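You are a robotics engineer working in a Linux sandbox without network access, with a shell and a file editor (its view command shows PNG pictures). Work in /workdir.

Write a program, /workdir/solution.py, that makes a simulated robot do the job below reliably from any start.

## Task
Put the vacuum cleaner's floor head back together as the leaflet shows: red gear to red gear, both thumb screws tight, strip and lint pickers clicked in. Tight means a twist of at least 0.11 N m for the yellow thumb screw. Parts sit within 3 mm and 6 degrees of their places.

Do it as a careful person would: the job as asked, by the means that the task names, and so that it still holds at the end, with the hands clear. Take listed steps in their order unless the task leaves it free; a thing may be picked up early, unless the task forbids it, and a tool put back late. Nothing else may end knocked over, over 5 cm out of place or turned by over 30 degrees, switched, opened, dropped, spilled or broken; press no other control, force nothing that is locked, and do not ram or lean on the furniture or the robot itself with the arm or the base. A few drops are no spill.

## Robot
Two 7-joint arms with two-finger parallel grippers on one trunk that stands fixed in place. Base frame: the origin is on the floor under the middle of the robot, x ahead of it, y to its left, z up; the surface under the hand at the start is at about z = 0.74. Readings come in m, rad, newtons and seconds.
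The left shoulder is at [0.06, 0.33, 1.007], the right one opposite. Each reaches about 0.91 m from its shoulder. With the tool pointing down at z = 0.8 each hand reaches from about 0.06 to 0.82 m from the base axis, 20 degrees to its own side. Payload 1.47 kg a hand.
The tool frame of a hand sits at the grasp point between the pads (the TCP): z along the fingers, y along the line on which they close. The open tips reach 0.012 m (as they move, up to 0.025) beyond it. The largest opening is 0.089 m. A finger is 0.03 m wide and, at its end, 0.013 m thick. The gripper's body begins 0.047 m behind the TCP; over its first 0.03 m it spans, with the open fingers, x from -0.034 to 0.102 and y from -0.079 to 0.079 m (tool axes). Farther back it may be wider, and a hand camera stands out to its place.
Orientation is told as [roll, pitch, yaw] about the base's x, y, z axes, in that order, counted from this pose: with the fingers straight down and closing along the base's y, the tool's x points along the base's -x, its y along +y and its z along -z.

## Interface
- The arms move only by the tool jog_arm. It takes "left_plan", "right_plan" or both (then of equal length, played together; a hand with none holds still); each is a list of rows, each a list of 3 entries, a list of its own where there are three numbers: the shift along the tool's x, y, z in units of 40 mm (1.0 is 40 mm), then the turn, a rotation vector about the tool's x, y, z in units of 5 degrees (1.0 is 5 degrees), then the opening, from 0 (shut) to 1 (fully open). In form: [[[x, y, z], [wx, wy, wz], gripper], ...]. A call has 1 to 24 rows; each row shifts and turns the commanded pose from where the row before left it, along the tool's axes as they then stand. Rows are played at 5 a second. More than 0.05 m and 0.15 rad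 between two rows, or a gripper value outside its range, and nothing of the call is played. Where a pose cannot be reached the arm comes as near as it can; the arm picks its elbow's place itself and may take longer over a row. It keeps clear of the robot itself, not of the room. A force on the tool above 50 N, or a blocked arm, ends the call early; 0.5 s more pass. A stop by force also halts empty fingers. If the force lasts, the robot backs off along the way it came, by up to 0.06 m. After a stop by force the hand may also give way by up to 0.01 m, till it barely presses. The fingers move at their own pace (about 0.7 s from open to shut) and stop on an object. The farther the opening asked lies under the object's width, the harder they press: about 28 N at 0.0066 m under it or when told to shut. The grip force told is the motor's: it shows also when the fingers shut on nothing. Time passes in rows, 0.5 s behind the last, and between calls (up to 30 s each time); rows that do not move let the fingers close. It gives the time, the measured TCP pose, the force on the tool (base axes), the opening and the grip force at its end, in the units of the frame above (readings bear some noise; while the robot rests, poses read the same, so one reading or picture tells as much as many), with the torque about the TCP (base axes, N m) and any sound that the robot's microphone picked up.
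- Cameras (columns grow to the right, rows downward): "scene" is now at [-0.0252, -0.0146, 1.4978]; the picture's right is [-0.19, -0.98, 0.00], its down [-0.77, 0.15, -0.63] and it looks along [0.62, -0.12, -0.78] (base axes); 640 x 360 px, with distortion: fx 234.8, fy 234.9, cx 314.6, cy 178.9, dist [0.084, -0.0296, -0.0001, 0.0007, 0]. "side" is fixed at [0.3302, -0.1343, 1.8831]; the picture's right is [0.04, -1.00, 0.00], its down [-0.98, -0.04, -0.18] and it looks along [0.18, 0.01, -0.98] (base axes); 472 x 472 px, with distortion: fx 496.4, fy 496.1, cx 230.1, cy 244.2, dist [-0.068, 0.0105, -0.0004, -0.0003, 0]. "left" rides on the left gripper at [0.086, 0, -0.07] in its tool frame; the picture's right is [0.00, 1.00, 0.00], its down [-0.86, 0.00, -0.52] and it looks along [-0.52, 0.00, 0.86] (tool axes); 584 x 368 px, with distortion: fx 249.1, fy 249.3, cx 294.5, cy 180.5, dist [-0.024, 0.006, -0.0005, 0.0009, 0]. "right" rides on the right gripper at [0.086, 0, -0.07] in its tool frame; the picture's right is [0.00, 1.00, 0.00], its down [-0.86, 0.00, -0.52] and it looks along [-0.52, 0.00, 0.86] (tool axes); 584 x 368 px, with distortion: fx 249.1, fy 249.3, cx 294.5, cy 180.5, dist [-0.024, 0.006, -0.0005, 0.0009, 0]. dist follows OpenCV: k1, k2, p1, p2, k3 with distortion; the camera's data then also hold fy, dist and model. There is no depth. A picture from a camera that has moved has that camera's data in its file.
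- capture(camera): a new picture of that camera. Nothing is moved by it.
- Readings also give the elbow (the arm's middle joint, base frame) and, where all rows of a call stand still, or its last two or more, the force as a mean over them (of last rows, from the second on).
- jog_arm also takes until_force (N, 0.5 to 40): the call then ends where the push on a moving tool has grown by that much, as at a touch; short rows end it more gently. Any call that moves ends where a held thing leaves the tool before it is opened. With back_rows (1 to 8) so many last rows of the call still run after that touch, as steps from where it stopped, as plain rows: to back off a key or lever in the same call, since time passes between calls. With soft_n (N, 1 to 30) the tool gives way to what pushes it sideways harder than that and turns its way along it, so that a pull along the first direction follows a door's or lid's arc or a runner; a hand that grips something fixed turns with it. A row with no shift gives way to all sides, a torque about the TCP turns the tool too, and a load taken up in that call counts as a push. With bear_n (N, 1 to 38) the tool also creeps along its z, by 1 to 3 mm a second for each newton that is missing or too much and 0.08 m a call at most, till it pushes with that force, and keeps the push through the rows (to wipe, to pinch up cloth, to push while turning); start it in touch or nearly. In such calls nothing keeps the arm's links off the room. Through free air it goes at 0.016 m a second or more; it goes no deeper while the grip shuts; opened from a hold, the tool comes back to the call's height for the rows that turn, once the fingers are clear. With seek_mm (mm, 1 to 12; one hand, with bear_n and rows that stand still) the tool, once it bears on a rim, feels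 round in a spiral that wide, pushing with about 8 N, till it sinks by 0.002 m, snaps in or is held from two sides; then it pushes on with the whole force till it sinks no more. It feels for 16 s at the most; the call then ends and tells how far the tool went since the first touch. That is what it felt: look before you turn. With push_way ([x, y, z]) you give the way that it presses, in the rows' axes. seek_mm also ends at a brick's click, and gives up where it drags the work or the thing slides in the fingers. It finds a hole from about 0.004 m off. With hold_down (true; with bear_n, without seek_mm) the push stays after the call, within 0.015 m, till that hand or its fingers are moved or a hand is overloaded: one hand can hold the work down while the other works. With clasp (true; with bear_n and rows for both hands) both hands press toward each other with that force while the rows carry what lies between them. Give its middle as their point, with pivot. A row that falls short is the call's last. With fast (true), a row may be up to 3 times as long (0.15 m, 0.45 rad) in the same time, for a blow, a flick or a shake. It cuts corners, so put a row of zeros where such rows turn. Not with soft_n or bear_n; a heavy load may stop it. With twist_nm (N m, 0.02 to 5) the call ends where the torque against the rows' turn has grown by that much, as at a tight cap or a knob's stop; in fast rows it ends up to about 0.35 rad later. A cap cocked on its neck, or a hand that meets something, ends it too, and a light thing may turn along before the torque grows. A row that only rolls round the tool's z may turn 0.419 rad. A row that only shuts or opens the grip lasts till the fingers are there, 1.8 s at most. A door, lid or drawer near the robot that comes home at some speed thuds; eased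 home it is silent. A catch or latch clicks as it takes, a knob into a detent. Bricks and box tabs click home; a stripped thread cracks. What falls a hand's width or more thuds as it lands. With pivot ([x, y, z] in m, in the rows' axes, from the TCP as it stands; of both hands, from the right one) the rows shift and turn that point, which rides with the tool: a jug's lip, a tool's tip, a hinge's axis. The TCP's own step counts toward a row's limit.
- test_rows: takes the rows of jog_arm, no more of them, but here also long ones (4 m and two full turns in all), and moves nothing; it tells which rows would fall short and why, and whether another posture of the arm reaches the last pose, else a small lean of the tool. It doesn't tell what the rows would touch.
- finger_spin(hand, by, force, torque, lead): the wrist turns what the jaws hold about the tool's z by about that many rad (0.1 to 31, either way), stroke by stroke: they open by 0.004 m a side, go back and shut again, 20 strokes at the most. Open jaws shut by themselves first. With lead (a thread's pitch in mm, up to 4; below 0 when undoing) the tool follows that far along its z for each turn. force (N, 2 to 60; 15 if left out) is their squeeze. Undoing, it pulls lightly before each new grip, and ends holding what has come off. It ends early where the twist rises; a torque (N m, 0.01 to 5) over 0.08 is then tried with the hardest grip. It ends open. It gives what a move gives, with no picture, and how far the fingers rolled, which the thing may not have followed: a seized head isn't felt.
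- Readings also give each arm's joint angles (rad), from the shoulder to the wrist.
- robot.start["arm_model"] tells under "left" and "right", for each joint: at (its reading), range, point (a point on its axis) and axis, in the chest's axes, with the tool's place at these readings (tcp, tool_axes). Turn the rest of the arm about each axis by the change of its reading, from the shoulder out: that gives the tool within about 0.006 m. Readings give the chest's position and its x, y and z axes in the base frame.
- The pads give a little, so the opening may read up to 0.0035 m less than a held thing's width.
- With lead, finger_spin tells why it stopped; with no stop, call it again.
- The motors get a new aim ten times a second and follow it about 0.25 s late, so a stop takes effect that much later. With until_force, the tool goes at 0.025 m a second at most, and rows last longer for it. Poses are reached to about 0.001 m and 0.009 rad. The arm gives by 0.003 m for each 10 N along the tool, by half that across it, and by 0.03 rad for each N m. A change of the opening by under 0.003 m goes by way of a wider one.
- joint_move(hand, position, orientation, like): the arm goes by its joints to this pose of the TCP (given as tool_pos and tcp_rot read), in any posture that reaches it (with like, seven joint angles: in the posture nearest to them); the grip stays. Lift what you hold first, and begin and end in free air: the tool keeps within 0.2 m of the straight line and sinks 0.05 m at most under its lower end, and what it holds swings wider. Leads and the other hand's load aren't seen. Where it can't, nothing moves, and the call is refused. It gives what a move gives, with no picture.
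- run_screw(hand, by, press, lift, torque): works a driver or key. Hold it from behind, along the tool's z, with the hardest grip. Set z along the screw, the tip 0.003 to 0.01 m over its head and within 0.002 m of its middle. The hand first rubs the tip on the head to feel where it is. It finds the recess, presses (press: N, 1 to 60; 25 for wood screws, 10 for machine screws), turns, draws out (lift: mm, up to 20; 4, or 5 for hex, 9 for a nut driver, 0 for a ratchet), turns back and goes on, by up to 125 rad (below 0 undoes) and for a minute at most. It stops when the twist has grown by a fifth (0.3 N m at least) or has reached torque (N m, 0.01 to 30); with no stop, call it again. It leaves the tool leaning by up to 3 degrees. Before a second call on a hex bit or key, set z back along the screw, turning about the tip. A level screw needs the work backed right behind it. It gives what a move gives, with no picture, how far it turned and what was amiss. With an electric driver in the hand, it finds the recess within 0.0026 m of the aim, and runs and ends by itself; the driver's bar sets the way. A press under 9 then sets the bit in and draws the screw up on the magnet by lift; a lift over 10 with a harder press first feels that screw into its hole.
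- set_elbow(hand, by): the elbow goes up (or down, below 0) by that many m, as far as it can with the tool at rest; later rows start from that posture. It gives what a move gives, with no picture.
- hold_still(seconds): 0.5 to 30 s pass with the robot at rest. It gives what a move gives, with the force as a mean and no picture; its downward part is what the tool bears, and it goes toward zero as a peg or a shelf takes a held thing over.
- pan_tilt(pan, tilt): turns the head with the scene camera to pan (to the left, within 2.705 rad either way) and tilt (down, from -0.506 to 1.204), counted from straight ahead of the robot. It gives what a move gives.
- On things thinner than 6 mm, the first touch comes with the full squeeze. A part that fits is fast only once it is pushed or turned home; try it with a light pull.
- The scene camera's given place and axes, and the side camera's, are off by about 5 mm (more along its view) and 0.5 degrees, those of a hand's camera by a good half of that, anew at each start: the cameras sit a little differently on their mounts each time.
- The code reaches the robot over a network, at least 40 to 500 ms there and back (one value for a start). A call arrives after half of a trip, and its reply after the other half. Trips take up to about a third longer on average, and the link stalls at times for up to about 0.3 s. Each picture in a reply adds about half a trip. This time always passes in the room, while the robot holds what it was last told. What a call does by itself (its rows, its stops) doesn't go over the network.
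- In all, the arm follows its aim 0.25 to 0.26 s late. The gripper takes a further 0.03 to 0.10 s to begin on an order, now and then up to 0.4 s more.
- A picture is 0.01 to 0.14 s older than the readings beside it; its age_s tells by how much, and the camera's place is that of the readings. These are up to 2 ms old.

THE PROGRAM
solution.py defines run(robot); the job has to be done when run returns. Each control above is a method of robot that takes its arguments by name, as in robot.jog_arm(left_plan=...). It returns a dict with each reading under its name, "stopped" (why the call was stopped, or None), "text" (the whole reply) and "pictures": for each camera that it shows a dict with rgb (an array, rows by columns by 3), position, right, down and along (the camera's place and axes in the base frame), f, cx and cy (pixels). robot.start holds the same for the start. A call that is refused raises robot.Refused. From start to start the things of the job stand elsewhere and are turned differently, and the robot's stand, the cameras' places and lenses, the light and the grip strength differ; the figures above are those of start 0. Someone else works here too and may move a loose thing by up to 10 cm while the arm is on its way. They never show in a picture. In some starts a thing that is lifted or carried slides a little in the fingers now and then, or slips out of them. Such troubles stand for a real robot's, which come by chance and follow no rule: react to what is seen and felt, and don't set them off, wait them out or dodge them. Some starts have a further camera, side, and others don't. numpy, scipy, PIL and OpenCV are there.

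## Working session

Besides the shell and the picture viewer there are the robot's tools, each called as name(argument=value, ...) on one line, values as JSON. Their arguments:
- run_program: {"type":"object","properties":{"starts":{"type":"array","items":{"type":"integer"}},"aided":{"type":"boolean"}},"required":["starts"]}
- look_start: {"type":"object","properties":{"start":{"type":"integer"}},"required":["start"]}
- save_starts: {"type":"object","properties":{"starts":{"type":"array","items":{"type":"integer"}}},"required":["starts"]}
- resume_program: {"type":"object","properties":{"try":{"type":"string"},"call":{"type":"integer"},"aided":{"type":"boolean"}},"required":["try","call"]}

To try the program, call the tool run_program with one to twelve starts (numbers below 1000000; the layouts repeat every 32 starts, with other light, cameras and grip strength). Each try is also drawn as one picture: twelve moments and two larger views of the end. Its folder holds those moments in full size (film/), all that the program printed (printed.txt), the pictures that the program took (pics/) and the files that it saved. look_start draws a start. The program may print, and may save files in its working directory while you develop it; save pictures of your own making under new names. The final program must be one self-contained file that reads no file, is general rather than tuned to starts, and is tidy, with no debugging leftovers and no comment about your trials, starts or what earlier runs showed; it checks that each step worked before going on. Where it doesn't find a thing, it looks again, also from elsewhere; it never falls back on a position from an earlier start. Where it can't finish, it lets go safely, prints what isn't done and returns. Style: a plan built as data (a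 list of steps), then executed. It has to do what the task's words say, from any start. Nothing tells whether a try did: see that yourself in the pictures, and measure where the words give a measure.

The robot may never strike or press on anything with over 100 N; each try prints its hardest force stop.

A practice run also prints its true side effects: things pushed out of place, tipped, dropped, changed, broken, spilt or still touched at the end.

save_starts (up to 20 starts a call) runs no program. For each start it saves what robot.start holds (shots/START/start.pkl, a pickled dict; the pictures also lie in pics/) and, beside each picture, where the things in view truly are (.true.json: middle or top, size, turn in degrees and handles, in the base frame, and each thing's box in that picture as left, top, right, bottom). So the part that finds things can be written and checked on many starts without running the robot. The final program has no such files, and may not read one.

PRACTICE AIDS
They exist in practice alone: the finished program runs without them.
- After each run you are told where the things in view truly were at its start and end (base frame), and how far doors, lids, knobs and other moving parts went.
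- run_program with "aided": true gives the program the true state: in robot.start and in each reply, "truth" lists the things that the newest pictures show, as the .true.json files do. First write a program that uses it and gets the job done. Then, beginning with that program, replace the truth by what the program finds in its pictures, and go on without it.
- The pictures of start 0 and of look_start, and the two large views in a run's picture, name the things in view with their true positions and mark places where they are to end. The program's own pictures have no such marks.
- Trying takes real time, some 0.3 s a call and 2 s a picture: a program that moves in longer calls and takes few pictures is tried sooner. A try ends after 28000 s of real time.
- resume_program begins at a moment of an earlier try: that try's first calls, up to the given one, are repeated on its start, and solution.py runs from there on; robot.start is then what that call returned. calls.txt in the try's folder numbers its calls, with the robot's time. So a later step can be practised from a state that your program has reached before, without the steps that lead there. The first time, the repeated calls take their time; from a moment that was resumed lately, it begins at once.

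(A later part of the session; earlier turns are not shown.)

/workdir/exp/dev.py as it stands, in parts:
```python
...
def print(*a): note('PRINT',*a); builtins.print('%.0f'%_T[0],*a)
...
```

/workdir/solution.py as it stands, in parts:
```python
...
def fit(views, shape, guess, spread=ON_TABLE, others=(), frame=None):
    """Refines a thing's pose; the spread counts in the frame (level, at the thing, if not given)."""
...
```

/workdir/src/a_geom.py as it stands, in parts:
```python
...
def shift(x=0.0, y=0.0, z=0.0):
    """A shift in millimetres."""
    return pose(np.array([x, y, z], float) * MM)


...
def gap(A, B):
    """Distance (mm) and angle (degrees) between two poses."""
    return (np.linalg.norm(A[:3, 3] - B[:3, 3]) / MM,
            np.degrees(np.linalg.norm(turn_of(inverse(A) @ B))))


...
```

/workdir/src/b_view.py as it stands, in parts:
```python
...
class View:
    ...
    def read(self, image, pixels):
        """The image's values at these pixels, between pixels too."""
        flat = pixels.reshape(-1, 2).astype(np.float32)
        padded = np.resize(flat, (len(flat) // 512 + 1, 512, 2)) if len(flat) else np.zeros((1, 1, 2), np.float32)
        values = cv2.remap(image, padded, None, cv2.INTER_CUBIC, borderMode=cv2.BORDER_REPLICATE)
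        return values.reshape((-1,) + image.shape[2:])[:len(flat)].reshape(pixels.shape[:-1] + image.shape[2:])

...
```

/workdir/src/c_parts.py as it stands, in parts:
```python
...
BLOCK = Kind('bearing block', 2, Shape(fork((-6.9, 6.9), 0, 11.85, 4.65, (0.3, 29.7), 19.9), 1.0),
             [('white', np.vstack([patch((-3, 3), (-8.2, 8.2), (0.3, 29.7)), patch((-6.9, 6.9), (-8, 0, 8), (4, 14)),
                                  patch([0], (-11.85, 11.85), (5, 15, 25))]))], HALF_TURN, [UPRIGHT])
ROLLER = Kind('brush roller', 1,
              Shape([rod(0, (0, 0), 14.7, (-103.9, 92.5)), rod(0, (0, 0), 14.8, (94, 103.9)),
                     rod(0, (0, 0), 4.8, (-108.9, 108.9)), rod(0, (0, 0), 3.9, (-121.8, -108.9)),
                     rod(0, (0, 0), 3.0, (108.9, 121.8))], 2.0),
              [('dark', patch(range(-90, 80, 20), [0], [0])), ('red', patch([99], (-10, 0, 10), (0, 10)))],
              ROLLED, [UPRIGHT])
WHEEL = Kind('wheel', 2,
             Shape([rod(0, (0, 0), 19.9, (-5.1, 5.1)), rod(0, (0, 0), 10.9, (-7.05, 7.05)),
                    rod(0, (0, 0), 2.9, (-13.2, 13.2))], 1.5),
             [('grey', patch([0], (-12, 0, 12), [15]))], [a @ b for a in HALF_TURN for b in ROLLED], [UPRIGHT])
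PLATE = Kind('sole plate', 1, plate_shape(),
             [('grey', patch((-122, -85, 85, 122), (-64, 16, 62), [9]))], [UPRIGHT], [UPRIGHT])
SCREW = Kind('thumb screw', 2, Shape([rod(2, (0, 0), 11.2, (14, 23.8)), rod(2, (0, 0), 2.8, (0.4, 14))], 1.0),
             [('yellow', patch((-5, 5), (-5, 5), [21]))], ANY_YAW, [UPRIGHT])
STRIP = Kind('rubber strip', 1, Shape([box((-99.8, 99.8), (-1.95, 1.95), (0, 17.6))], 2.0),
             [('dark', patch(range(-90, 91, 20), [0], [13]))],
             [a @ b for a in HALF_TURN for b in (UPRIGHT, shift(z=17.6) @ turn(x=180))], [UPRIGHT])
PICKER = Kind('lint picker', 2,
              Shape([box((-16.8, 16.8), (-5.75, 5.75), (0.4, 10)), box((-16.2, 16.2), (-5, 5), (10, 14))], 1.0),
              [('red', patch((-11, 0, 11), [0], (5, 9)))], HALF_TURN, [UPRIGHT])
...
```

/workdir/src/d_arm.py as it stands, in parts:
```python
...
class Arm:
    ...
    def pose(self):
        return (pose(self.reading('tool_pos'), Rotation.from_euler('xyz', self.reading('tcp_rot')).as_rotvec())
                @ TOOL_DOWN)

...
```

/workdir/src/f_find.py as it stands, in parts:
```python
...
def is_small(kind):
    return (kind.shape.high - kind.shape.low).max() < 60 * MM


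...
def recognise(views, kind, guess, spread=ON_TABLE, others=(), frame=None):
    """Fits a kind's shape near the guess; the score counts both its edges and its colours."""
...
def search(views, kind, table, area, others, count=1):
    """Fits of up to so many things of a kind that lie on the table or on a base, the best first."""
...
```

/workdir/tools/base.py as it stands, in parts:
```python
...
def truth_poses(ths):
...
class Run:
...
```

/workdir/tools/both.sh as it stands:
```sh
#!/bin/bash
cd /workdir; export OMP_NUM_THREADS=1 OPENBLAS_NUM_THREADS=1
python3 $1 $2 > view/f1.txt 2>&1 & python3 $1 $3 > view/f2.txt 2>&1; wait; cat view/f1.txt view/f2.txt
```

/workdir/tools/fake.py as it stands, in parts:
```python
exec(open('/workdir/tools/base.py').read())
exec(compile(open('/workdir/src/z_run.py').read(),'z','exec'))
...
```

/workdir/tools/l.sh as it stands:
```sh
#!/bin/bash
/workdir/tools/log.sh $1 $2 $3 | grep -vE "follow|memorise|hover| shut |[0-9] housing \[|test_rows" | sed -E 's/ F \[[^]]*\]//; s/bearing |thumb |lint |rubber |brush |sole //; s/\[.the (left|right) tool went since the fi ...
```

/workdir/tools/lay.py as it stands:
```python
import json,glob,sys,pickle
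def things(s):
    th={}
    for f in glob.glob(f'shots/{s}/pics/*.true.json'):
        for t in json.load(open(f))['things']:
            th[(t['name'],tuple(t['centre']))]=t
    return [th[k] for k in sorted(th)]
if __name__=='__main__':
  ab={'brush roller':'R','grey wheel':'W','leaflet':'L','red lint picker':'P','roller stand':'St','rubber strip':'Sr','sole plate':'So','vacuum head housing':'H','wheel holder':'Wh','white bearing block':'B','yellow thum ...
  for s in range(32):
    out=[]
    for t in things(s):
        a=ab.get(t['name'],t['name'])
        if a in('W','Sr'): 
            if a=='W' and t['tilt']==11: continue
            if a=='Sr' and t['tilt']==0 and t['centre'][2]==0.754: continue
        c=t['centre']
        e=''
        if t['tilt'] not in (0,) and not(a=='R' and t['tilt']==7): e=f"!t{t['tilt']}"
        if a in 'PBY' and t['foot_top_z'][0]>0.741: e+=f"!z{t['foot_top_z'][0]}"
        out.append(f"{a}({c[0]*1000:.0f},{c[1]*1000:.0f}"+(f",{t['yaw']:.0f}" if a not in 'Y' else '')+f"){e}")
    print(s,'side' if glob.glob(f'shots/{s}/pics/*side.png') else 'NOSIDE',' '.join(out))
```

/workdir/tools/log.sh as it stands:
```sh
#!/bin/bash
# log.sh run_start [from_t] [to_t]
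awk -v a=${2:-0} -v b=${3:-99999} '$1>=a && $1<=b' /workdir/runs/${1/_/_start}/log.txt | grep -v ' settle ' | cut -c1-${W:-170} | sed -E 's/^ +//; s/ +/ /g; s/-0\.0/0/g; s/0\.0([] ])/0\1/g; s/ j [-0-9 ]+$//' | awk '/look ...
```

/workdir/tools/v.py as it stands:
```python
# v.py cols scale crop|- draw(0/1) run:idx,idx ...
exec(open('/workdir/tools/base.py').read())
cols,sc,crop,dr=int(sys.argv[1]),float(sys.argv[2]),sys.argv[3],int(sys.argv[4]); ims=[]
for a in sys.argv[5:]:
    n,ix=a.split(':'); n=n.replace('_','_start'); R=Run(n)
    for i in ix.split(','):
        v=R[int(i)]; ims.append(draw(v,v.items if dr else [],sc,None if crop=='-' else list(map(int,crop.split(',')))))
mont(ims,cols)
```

```bash
cd /workdir; grep -h "admit leaflet" runs/022_start27/log.txt; tools/l.sh 022_27 290 640 | grep -v "doubt\|inspect"; echo; tools/log.sh 022_39 1290 1470 | grep -v "memorise" | cut -c1-165; echo; grep -E "bear|press|=====" runs/022_start18/log.txt | wc -l; awk '/ housing \[/{gsub(/[][]/," "); if($3*$3+$4*$4>4) print $1,$3,$4}' runs/022_start18/log.txt | tr '\n' ';'
```

```text
  32.3 admit leaflet [855.5 -85.5 740.0][48.8 -47.3 -78.8]  0.53
  55.8 admit leaflet [866.9 -87.5 740.0][48.3 -48.1 -80.0]  0.59
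308.6 admit roller [847.8 -35.0 754.8][0 0 89.6] 0.83
308.6 PRINT no finger gets at the roller
#29r 335.9 confirm roller stand [0.2 0.5 0][0 0 0] 0.73
357.2 admit roller [848.0 -34.8 754.8][0 0 89.5] 0.83
357.2 PRINT no finger gets at the roller
#34r 385.6 confirm roller stand [-0.1 -0.7 0][0 0 0] 0.73
407.8 admit roller [848.2 -35.2 754.8][0 0 89.3] 0.71
407.8 PRINT no finger gets at the roller
#39r 436.6 confirm roller stand [0.1 0.4 0][0 0 -0.1] 0.72
457.6 admit roller [848.3 -35.3 754.8][0 0 89.4] 0.84
457.6 PRINT no finger gets at the roller
#44r 488.0 confirm roller stand [0.6 -0.2 0][0 0 0.1] 0.73
580 admit roller [843.3 -35.2 771.5][7.6 -7.3 92.0] 0.41
580 TAKE roller right cost 4.6 lean 31 w 30 [843.3 -35.2 771.5][7.6 -7.3 92.0]
#54r 598.6 confirm roller [-2.6 -0.9 0][0 0 1.5] 0.22
598.6 PRINT the roller is not where it was
#56r 617.8 confirm roller stand [-0.6 -0.1 0][0 0 -0.1] 0.71
639.4 admit roller [847.8 -35.0 754.8][0 0 89.6] 0.83
639.4 PRINT no finger gets at the roller

1300.1 shut [0.4 0 -0.8][-0.1 -0.2 -0.1] F [0.1 0 -0.1] w 11.8 
1303.9 carry lean 0 stop 0.0
#84l 1310 follow [-3.5 0 -0.6][0.1 -0.8 -0.1] score 0.65 gain 05 of 0.48
1310 housing [-0.3 0.3 0][0 0 0.1] 0.52
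#85l 1314.6 follow [-3.1 0 -0.6][0.1 0.5 -0.2] score 0.62 gain 06 of 0.50
1314.6 housing [0.1 -0.2 0][0 0 0.1] 0.52
1318.6 hover [-0.3 -0.2 8.2][-0.3 0 -0.1] F [0 -0.4 0.5] w 11.8 
1320.4 touch [-0.1 0.5 3.8][-0.2 0 -0.1] F [-0.4 -1.0 0] w 11.8 STOP
1322.7 bear [0.9 -1.0 3.5][0.1 -0.4 0] F [-1.7 1.5 8.9] w 11.8 
1339.8 bear [-3.0 -3.2 0.2][-1.8 -0.4 -0.7] F [-0.2 0.5 7.9] w 11.8 ['the left tool went since the first touch: [004, 0022, 0032]'] 
1341.5 carry lean 0 stop 0.0
#86l 1344.8 follow [-3.5 0 -0.6][0.1 -1.4 -0.2] score 0.65 gain 06 of 0.48
1344.8 housing [-6.0 1.0 0][0 0 0.6] 0.53
#87l 1349.4 follow [-3.6 0 0.2][0.1 0.9 -0.2] score 0.62 gain -0.10 of 0.55
1349.4 housing [0.3 -0.3 0][0 0 0] 0.51
1351.2 hover [-0.1 0.2 7.1][0.1 0.2 0.1] F [0.8 -0.6 0] w 11.8 
1352.9 touch [0.1 -0.5 3.5][0.1 0.2 0.1] F [0.4 0.2 -0.1] w 11.8 STOP
1355.2 bear [0.7 -3.1 2.1][-0.2 -0.1 0.1] F [-1.4 0.7 8.0] w 11.8 
1372.3 bear [1.8 -1.5 -0.1][-0.4 -0.4 -0.3] F [-0.4 -0.1 7.9] w 11.8 ['the left tool went since the first touch: [0.0017, 0.0005, 0]'] 
1374.0 carry lean 0 stop 0.0
#88l 1377.5 follow [-5.1 -0.1 3.2][0 3.9 -0.1] score 0.66 gain 08 of 0.46
1377.5 housing [-0.6 2.2 0][0 0 0.2] 0.47
#89l 1382.0 follow [-3.7 0 0.3][0.1 0.7 -0.1] score 0.65 gain -0.13 of 0.54
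1382.0 housing [0.2 -0.1 0][0 0 0.1] 0.48
1384.8 hover [0 -0.1 7.3][0.2 0.1 0.3] F [0.9 1.0 0.3] w 11.8 
1386.8 touch [0.5 -0.5 3.6][0.2 0.1 0.3] F [-1.7 -1.2 0.3] w 11.8 STOP
1389.1 bear [1.4 -2.7 2.8][-0.4 -0.3 0.2] F [-1.5 1.4 8.7] w 11.8 
1406.2 bear [5.3 -5.8 -0.1][-0.2 -0.3 0.4] F [-0.5 -0.1 8.0] w 11.8 ['the left tool went since the first touch: [0.0042, 0029, 0023]'] 
1407.9 PRINT the lint picker does not go in
1407.9 carry lean 0 stop 0.0
#90l 1413.4 follow [-4.0 0 0][0.1 -0.7 -0.3] score 0.69 gain 0.01 of 0.58
1421.2 hover [-0.3 0.3 13.8][-0.2 0 0.1] F [0.8 -0.4 -0.1] w 11.8 
1424.1 touch [-0.6 -0.3 0][-0.2 0 0.1] F [0 0 -0.1] w 11.8 STOP
#91r 1442.1 housing [2.5 -2.8 0][0 0 -0.6] 0.64
1442.1 TAKE lint picker left cost 1.1 lean 0 w 12 [535.1 -52.1 740][0 0 90.2]
#92l 1455.6 confirm lint picker [-0.4 3.8 0][0 0 0.1] 0.62
1465.1 shut [0.6 0 -0.1][-0.1 -0.3 0.2] F [0.1 0.1 -0.1] w 12.0 
1468.9 carry lean 0 stop 0.0

33
28.1 housing 567.5;542.1 -5.5 -0.6;606.4 -3.6 0.9;763.6 -2.1 0.2;911.5 -2.1 0.6;966.5 -1.6 1.8;
```

```bash
cd /workdir && export OMP_NUM_THREADS=1; tools/log.sh 022_39 1270 1302 | cut -c1-150; python3 tools/v.py 3 3.2 230,130,360,260 1 022_39:82,83,84; cp view/a.png view/b.png;  python3 tools/v.py 2 1.1 - 1 022_27:26,27; python3 - <<'E'
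import cv2,numpy as np
a=cv2.imread('/workdir/view/b.png'); b=cv2.imread('/workdir/view/a.png'); w=max(a.shape[1],b.shape[1])
cv2.imwrite('/workdir/view/a.png',np.vstack([np.pad(x,((0,0),(0,w-x.shape[1]),(0,0))) for x in (a,b)]))
E
```

```text
1278.3 press [1.1 -0.2 -0.4][0 -0.1 0.2] F [-3.0 3.9 9.1] w 0 
1280.2 FELT lint picker [-0.4] 'heard: snap'
#81l 1281.5 housing [0.5 -0.6 0][0 0 -0.1] 0.56
1281.5 TAKE lint picker left cost 0.3 lean 0 w 12 [319.5 -19.0 740][0 0 92.9]
#82l 1287.8 confirm lint picker [0.7 -4.1 0][0 0 0.5] 0.56
1300.1 shut [0.4 0 -0.8][-0.1 -0.2 -0.1] F [0.1 0 -0.1] w 11.8 
#83l 1301.4 memorise [0.8 0 -2.5][0 -3.3 0]
```

View /workdir/view/a.png

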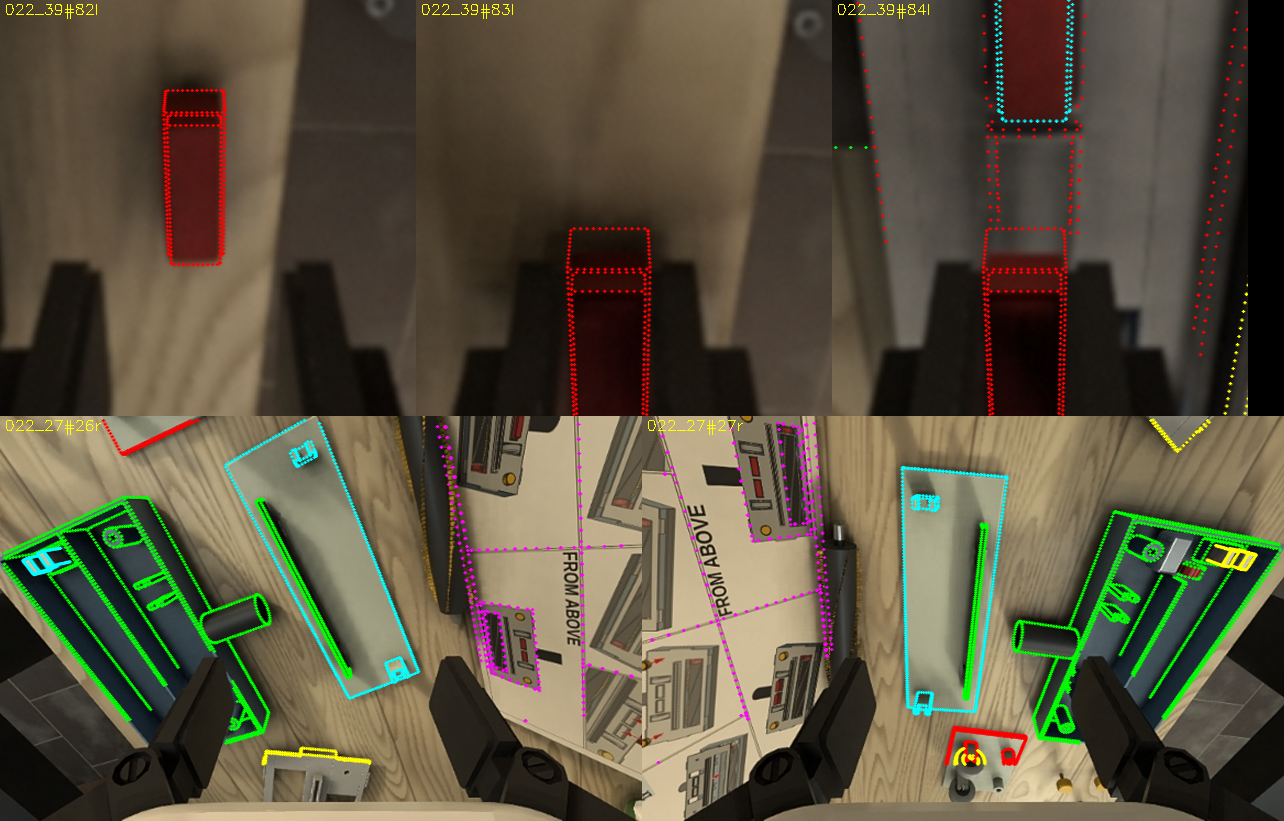

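```bash
cd /workdir && cat > tools/t_conf.py <<'E'
exec(open('/workdir/tools/base.py').read())
import re
KK=dict(roller=ROLLER,strip=STRIP,wheel=WHEEL,screw=SCREW,picker=PICKER,block=BLOCK,plate=PLATE)
for name in sys.argv[1:]:
    R=Run(name.replace('_','_start')); s=int(name.split('_')[1]); T=truth_poses(_lay.things(s%32)); take=None
    for l in open(R.dir+'/log.txt'):
        if ' TAKE ' in l: take=(next(k for k in KK if k in l),np.array(re.search(r'\[(.*?)\]',l).group(1).split(),float)/1e3)
        m=re.search(r'look #(\d+)',l)
        if m and take:
            k,p=take; take=None; i=int(m.group(1)); v=R[i]; K=KK[k]
            th=min((t for t in v.things if t.kind is K),key=lambda t:np.linalg.norm(t.pose[:3,3]-p)); oth=[t.body for t in v.things if t is not th]
            tr=min(T.get(k,[np.eye(4)]),key=lambda X:gap(X,th.pose)[0])
            if np.linalg.norm((tr-th.pose)[:2,3])>.005: continue
            yaw=10 if is_small(K) else 3
            n=recognise([v],K,th.pose,(1.5,1.5,0,0,0,yaw/2),oth); w=recognise([v],K,th.pose,(9,9,0,0,0,yaw),oth)
            e=lambda X:(v.tool[:3,:3].T@((X-tr)[:3,3]*(1,1,0)))[0]*1e3
            out=f'{name}#{i} {k} prior {e(th.pose):.1f} near {e(n.pose):.1f} {n.score:.2f} wide {e(w.pose):.1f} {w.score:.2f}'
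            if i+1<len(R.L) and R.L[i+1]['load']:
                u=R[i+1]; H=u.tool@u.d['load'][1]; F=u.tool@shift(z=20)
                a=fit([u],K.shape,H,(0.3,.4,.5,.4,.5,.4),frame=F); c=fit([u],K.shape,H,(6,.4,.5,.4,.5,.4),frame=F)
                out+=f' | held {e(H):.1f} {a.score:.2f} free {e(c.pose):.1f} {c.score:.2f}'
            print(out,flush=True)
E
tools/both.sh tools/t_conf.py "022_39 022_18 021_6 021_7" "022_45 022_27 021_1 021_16"
```

```text
022_39#12 block prior -0.0 near -0.4 0.45 wide -0.4 0.44 | held -0.3 0.59 free -0.9 0.60
022_39#18 block prior 0.9 near 0.5 0.48 wide 0.5 0.48 | held 0.5 0.46 free 0.4 0.46
022_39#24 roller prior -0.9 near -0.4 0.65 wide -0.4 0.65 | held -0.4 0.58 free -0.1 0.58
022_39#30 wheel prior 0.7 near 0.4 0.32 wide -0.3 0.27 | held 0.4 0.40 free 0.4 0.40
022_39#36 wheel prior -0.4 near -0.9 0.32 wide -1.1 0.32 | held -0.9 0.44 free -1.5 0.44
022_39#42 plate prior -0.4 near 0.1 0.68 wide 0.1 0.68 | held 0.1 0.61 free -0.0 0.61
022_39#48 screw prior -0.1 near 0.5 0.70 wide 0.4 0.70 | held 0.4 0.53 free -0.7 0.60
022_39#53 screw prior -0.2 near -0.6 0.79 wide -0.6 0.79 | held -0.6 0.55 free -0.8 0.57
022_39#70 strip prior -1.0 near 0.1 0.83 wide 0.3 0.83 | held 0.3 0.57 free -1.2 0.60
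022_39#76 picker prior 0.4 near -0.5 0.60 wide -0.6 0.60 | held -0.6 0.59 free -0.3 0.59
022_39#82 picker prior -0.0 near -0.3 0.64 wide 4.1 0.56 | held 4.2 0.54 free -0.1 0.61
022_18#12 block prior 0.7 near 0.6 0.56 wide 0.6 0.56 | held 0.6 0.58 free 0.4 0.58
022_18#18 block prior 0.2 near -0.1 0.55 wide -0.1 0.55 | held -0.1 0.59 free -0.4 0.60
022_18#24 roller prior 0.0 near -0.3 0.69 wide -0.3 0.69 | held -0.3 0.54 free -0.3 0.54
022_18#30 wheel prior -0.0 near 0.4 0.55 wide 0.4 0.55 | held 0.4 0.55 free -0.5 0.54
022_18#36 wheel prior -1.2 near -1.7 0.52 wide 0.0 0.56 | held -1.5 0.50 free -0.6 0.51
022_18#42 plate prior -0.4 near -0.1 0.68 wide -0.1 0.68 | held -0.1 0.67 free -0.2 0.67
022_18#48 screw prior -0.3 near 0.4 0.79 wide 0.4 0.79 | held 0.4 0.64 free -0.0 0.64
022_18#53 screw prior 1.0 near 0.3 0.75 wide 0.2 0.76 | held 0.2 0.65 free -0.6 0.68
022_18#70 strip prior 1.1 near -0.1 0.58 wide -0.2 0.60 | held -0.0 0.71 free -0.1 0.71
022_18#76 picker prior -0.9 near -0.7 0.67 wide -0.7 0.67 | held -0.6 0.53 free -0.7 0.53
022_18#82 picker prior 0.9 near 1.2 0.78 wide 1.2 0.78 | held 1.2 0.63 free 0.8 0.64
021_6#16 block prior 0.3 near -0.2 0.62 wide -0.2 0.62 | held -0.2 0.65 free -1.2 0.70
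021_6#29 block prior 0.2 near -0.1 0.62 wide -0.2 0.62 | held -0.3 0.51 free -0.3 0.51
021_6#35 roller prior -0.2 near 0.1 0.54 wide 0.1 0.54 | held 0.1 0.58 free 0.0 0.58
021_6#48 wheel prior 0.3 near 0.0 0.42 wide 0.1 0.42 | held 0.0 0.45 free -0.4 0.45
021_6#58 wheel prior -0.7 near -0.3 0.46 wide -0.2 0.46 | held -0.3 0.55 free -0.4 0.54
021_6#198 wheel prior -1.8 near -2.0 0.00 wide -10.2 0.00
021_6#280 wheel prior -0.8 near -0.0 0.00 wide -10.0 0.00
021_6#289 wheel prior -0.6 near -0.7 0.00 wide -9.7 0.00
021_6#298 wheel prior -1.1 near -0.9 0.00 wide -9.8 0.00
021_6#307 wheel prior -0.3 near -0.5 0.00 wide -9.9 0.00
021_6#316 wheel prior 0.0 near 0.6 0.00 wide -9.6 0.00
021_6#325 wheel prior -2.2 near -3.8 0.00 wide -9.7 0.00
021_7#16 block prior 0.3 near 0.5 0.61 wide 0.5 0.61 | held 0.5 0.54 free 0.1 0.55
021_7#26 block prior 0.2 near -0.1 0.63 wide -0.1 0.63 | held -0.1 0.61 free -0.3 0.62
022_45#12 block prior -0.3 near 0.2 0.65 wide 0.2 0.65 | held 0.2 0.55 free -0.0 0.56
022_45#27 block prior 0.0 near -0.4 0.55 wide -0.4 0.55 | held -0.4 0.58 free -0.1 0.58
022_45#36 roller prior 0.3 near -0.1 0.65 wide -0.1 0.65 | held -0.3 0.57 free -0.1 0.58
022_45#42 wheel prior 0.0 near 0.2 0.43 wide 0.1 0.44 | held 0.6 0.59 free 0.5 0.59
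022_45#48 wheel prior -0.4 near -0.0 0.55 wide -0.0 0.55 | held 0.1 0.57 free -0.2 0.57
022_45#54 plate prior -0.2 near 0.0 0.65 wide 0.0 0.65 | held -0.2 0.64 free -0.2 0.64
022_45#60 screw prior -0.0 near 0.2 0.84 wide 0.2 0.83 | held 0.2 0.66 free -1.3 0.75
022_45#65 screw prior -0.1 near -0.6 0.82 wide -0.6 0.84 | held -0.6 0.69 free -1.3 0.74
022_45#82 strip prior 0.3 near 0.4 0.79 wide 0.6 0.79 | held 0.6 0.69 free 0.1 0.70
022_45#88 picker prior 0.2 near 0.4 0.61 wide 0.4 0.61 | held 0.4 0.55 free 0.1 0.55
022_45#94 picker prior -1.0 near -0.3 0.61 wide -0.3 0.61 | held -0.2 0.53 free 0.5 0.53
022_27#12 block prior -0.6 near 0.3 0.68 wide 0.4 0.68 | held 0.4 0.49 free -0.3 0.51
022_27#18 block prior -0.6 near 0.1 0.69 wide 0.1 0.69 | held 0.0 0.59 free -0.3 0.59
021_1#19 block prior -0.4 near -0.4 0.59 wide -0.3 0.59 | held -0.3 0.63 free -0.9 0.65
021_1#43 block prior 0.3 near -0.2 0.75 wide -0.2 0.75 | held -0.1 0.70 free -0.8 0.72
021_1#55 roller prior -1.0 near -0.2 0.55 wide -0.2 0.54 | held -0.2 0.58 free -0.5 0.58
021_1#68 wheel prior -0.3 near -0.3 0.50 wide -0.3 0.50 | held -0.3 0.45 free -0.6 0.45
021_1#75 wheel prior 2.5 near 0.5 0.44 wide 0.5 0.45 | held 0.5 0.54 free 0.4 0.54
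021_1#114 wheel prior -0.5 near -0.7 0.52 wide -0.7 0.52 | held -0.6 0.43 free -0.6 0.43
021_1#125 wheel prior -0.6 near -0.9 0.50 wide -0.9 0.50 | held -0.9 0.50 free -0.9 0.50
021_1#245 wheel prior -0.6 near -1.3 0.54 wide -1.3 0.54 | held -1.4 0.45 free -1.2 0.45
021_1#256 wheel prior -0.3 near -0.9 0.49 wide -0.9 0.49 | held -1.0 0.47 free -1.1 0.47
021_16#12 block prior -0.4 near -0.5 0.63 wide -0.5 0.63 | held -0.5 0.68 free -0.7 0.68
021_16#19 block prior 0.1 near 0.3 0.77 wide 0.3 0.77 | held 0.3 0.65 free 0.2 0.65
021_16#41 roller prior -0.7 near -0.4 0.50 wide -0.4 0.50 | held -0.3 0.60 free -0.7 0.62
021_16#57 wheel prior 1.1 near 0.1 0.58 wide -1.2 0.58 | held -0.0 0.54 free 0.4 0.54
021_16#67 wheel prior -1.6 near -0.7 0.56 wide -0.6 0.57 | held -0.6 0.54 free -0.7 0.54
```

```bash
cd /workdir && ls && wc -l src/* && cat mk.sh && cat exp/dev.py
```

```text
exp
mk.sh
pics
runs
shots
solution.py
src
start0
tools
view
   224 src/a_geom.py
   171 src/b_view.py
   119 src/c_parts.py
   239 src/d_arm.py
   114 src/e_fit.py
   174 src/f_find.py
   140 src/f_finf.py
   144 src/g_plan.py
   396 src/h_bench.py
   513 src/i_work.py
    60 src/z_run.py
  2294 total
#!/bin/bash
# mk.sh [final] [extra.py]
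cd /workdir
if [ "$1" = final ]; then cat src/[a-z]_*.py | grep -v '#dev$' > solution.py
else cat src/[a-z]_*.py exp/dev.py $1 > solution.py; fi
(cd /tmp; python3 -c "exec(open('/workdir/solution.py').read())"); date

import pickle,sys,builtins
CAP=[3200]
_LOG=open('log.txt','w'); _T=[0.0]; _LOOKS=[]; _LAST=[None]; _R=[None]
def note(*a): _LOG.write('%6.1f '%_T[0]+' '.join(map(str,a))+'\n'); _LOG.flush()
def print(*a): note('PRINT',*a); builtins.print('%.0f'%_T[0],*a)
def _f(v): return '['+' '.join('%.1f'%x for x in v)+']'
def show(T): return _f(T[:3,3]*1e3)+_f(np.degrees(turn_of(T)))
def delta(A,B,world=0):
    if world: return _f((A[:3,3]-B[:3,3])*1e3)+_f(np.degrees(turn_of(A@inverse(B))))
    return show(shift(z=-20)@A@inverse(B)@shift(z=20))
def st(a,tag='',g=None):
    r=a.reply
    note('  ',tag,delta(a.pose,g,1) if g is not None else show(a.pose),'F',_f(a.force),'w %.1f'%a.opening,[l[:150] for l in r['text'].split('\n') if l and not l.startswith(('t:','left','right','chest','head pan','stopped in row'))] or '', 'STOP' if r['stopped'] else '')
class Spy:
    def __init__(s,r): s.__dict__['r']=r
    def __getattr__(s,k):
        f=getattr(s.r,k)
        if k in('start','Refused'): return f
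        def g(**a):
            if _T[0]>CAP[0]: CAP[0]=1e9; raise Stuck('dev time cap')
            r=f(**a); _T[0]=r.get('t',_T[0]) or _T[0]
            if k=='capture': _LAST[0]=r
            if k=='test_rows' and 'would fall short' in r['text']: note('test_rows',r['text'][:260].replace('\n',' | '))
            for l in r['text'].split('\n'):
                if l.startswith('heard'): note('   ',l)
            return r
        return g
_init=Arm.__init__
def _dev_init(self,robot,*a,**k): _init(self,Spy(robot),*a,**k)
Arm.__init__=_dev_init
_look=Arm.look
def _dev_look(self):
    v=_look(self); d={k:x for k,x in _LAST[0]['pictures'][self.side].items() if k!='rgb'}
    b=_R[0]
    d.update(tcp=self.pose,joints=self.reading('joint angles'),side=self.side,opening=self.opening+(3 if self.load else 0),t=_T[0],mount=self.lens.mount,wood=self.lens.wood,things=[(t.kind.name,t.pose,t.base and t.base.kind.name) for t in b.things],load=self.load and (self.load.kind.name,self.load.held,self.load.seen),truth=_LAST[0].get('truth'))
    note('look #%d'%len(_LOOKS),self.side,'j',' '.join('%.0f'%x for x in np.degrees(self.reading('joint angles')))); _LOOKS.append(d); pickle.dump(_LOOKS,open('looks.pkl','wb'))
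    return v
Arm.look=_dev_look
def dev_start(b): _R[0]=b
def check_truth(b): pass
def dev_end(b): note('END',[(t.kind.name,show(t.pose)) for t in b.things if t.kind is HOUSING])
```

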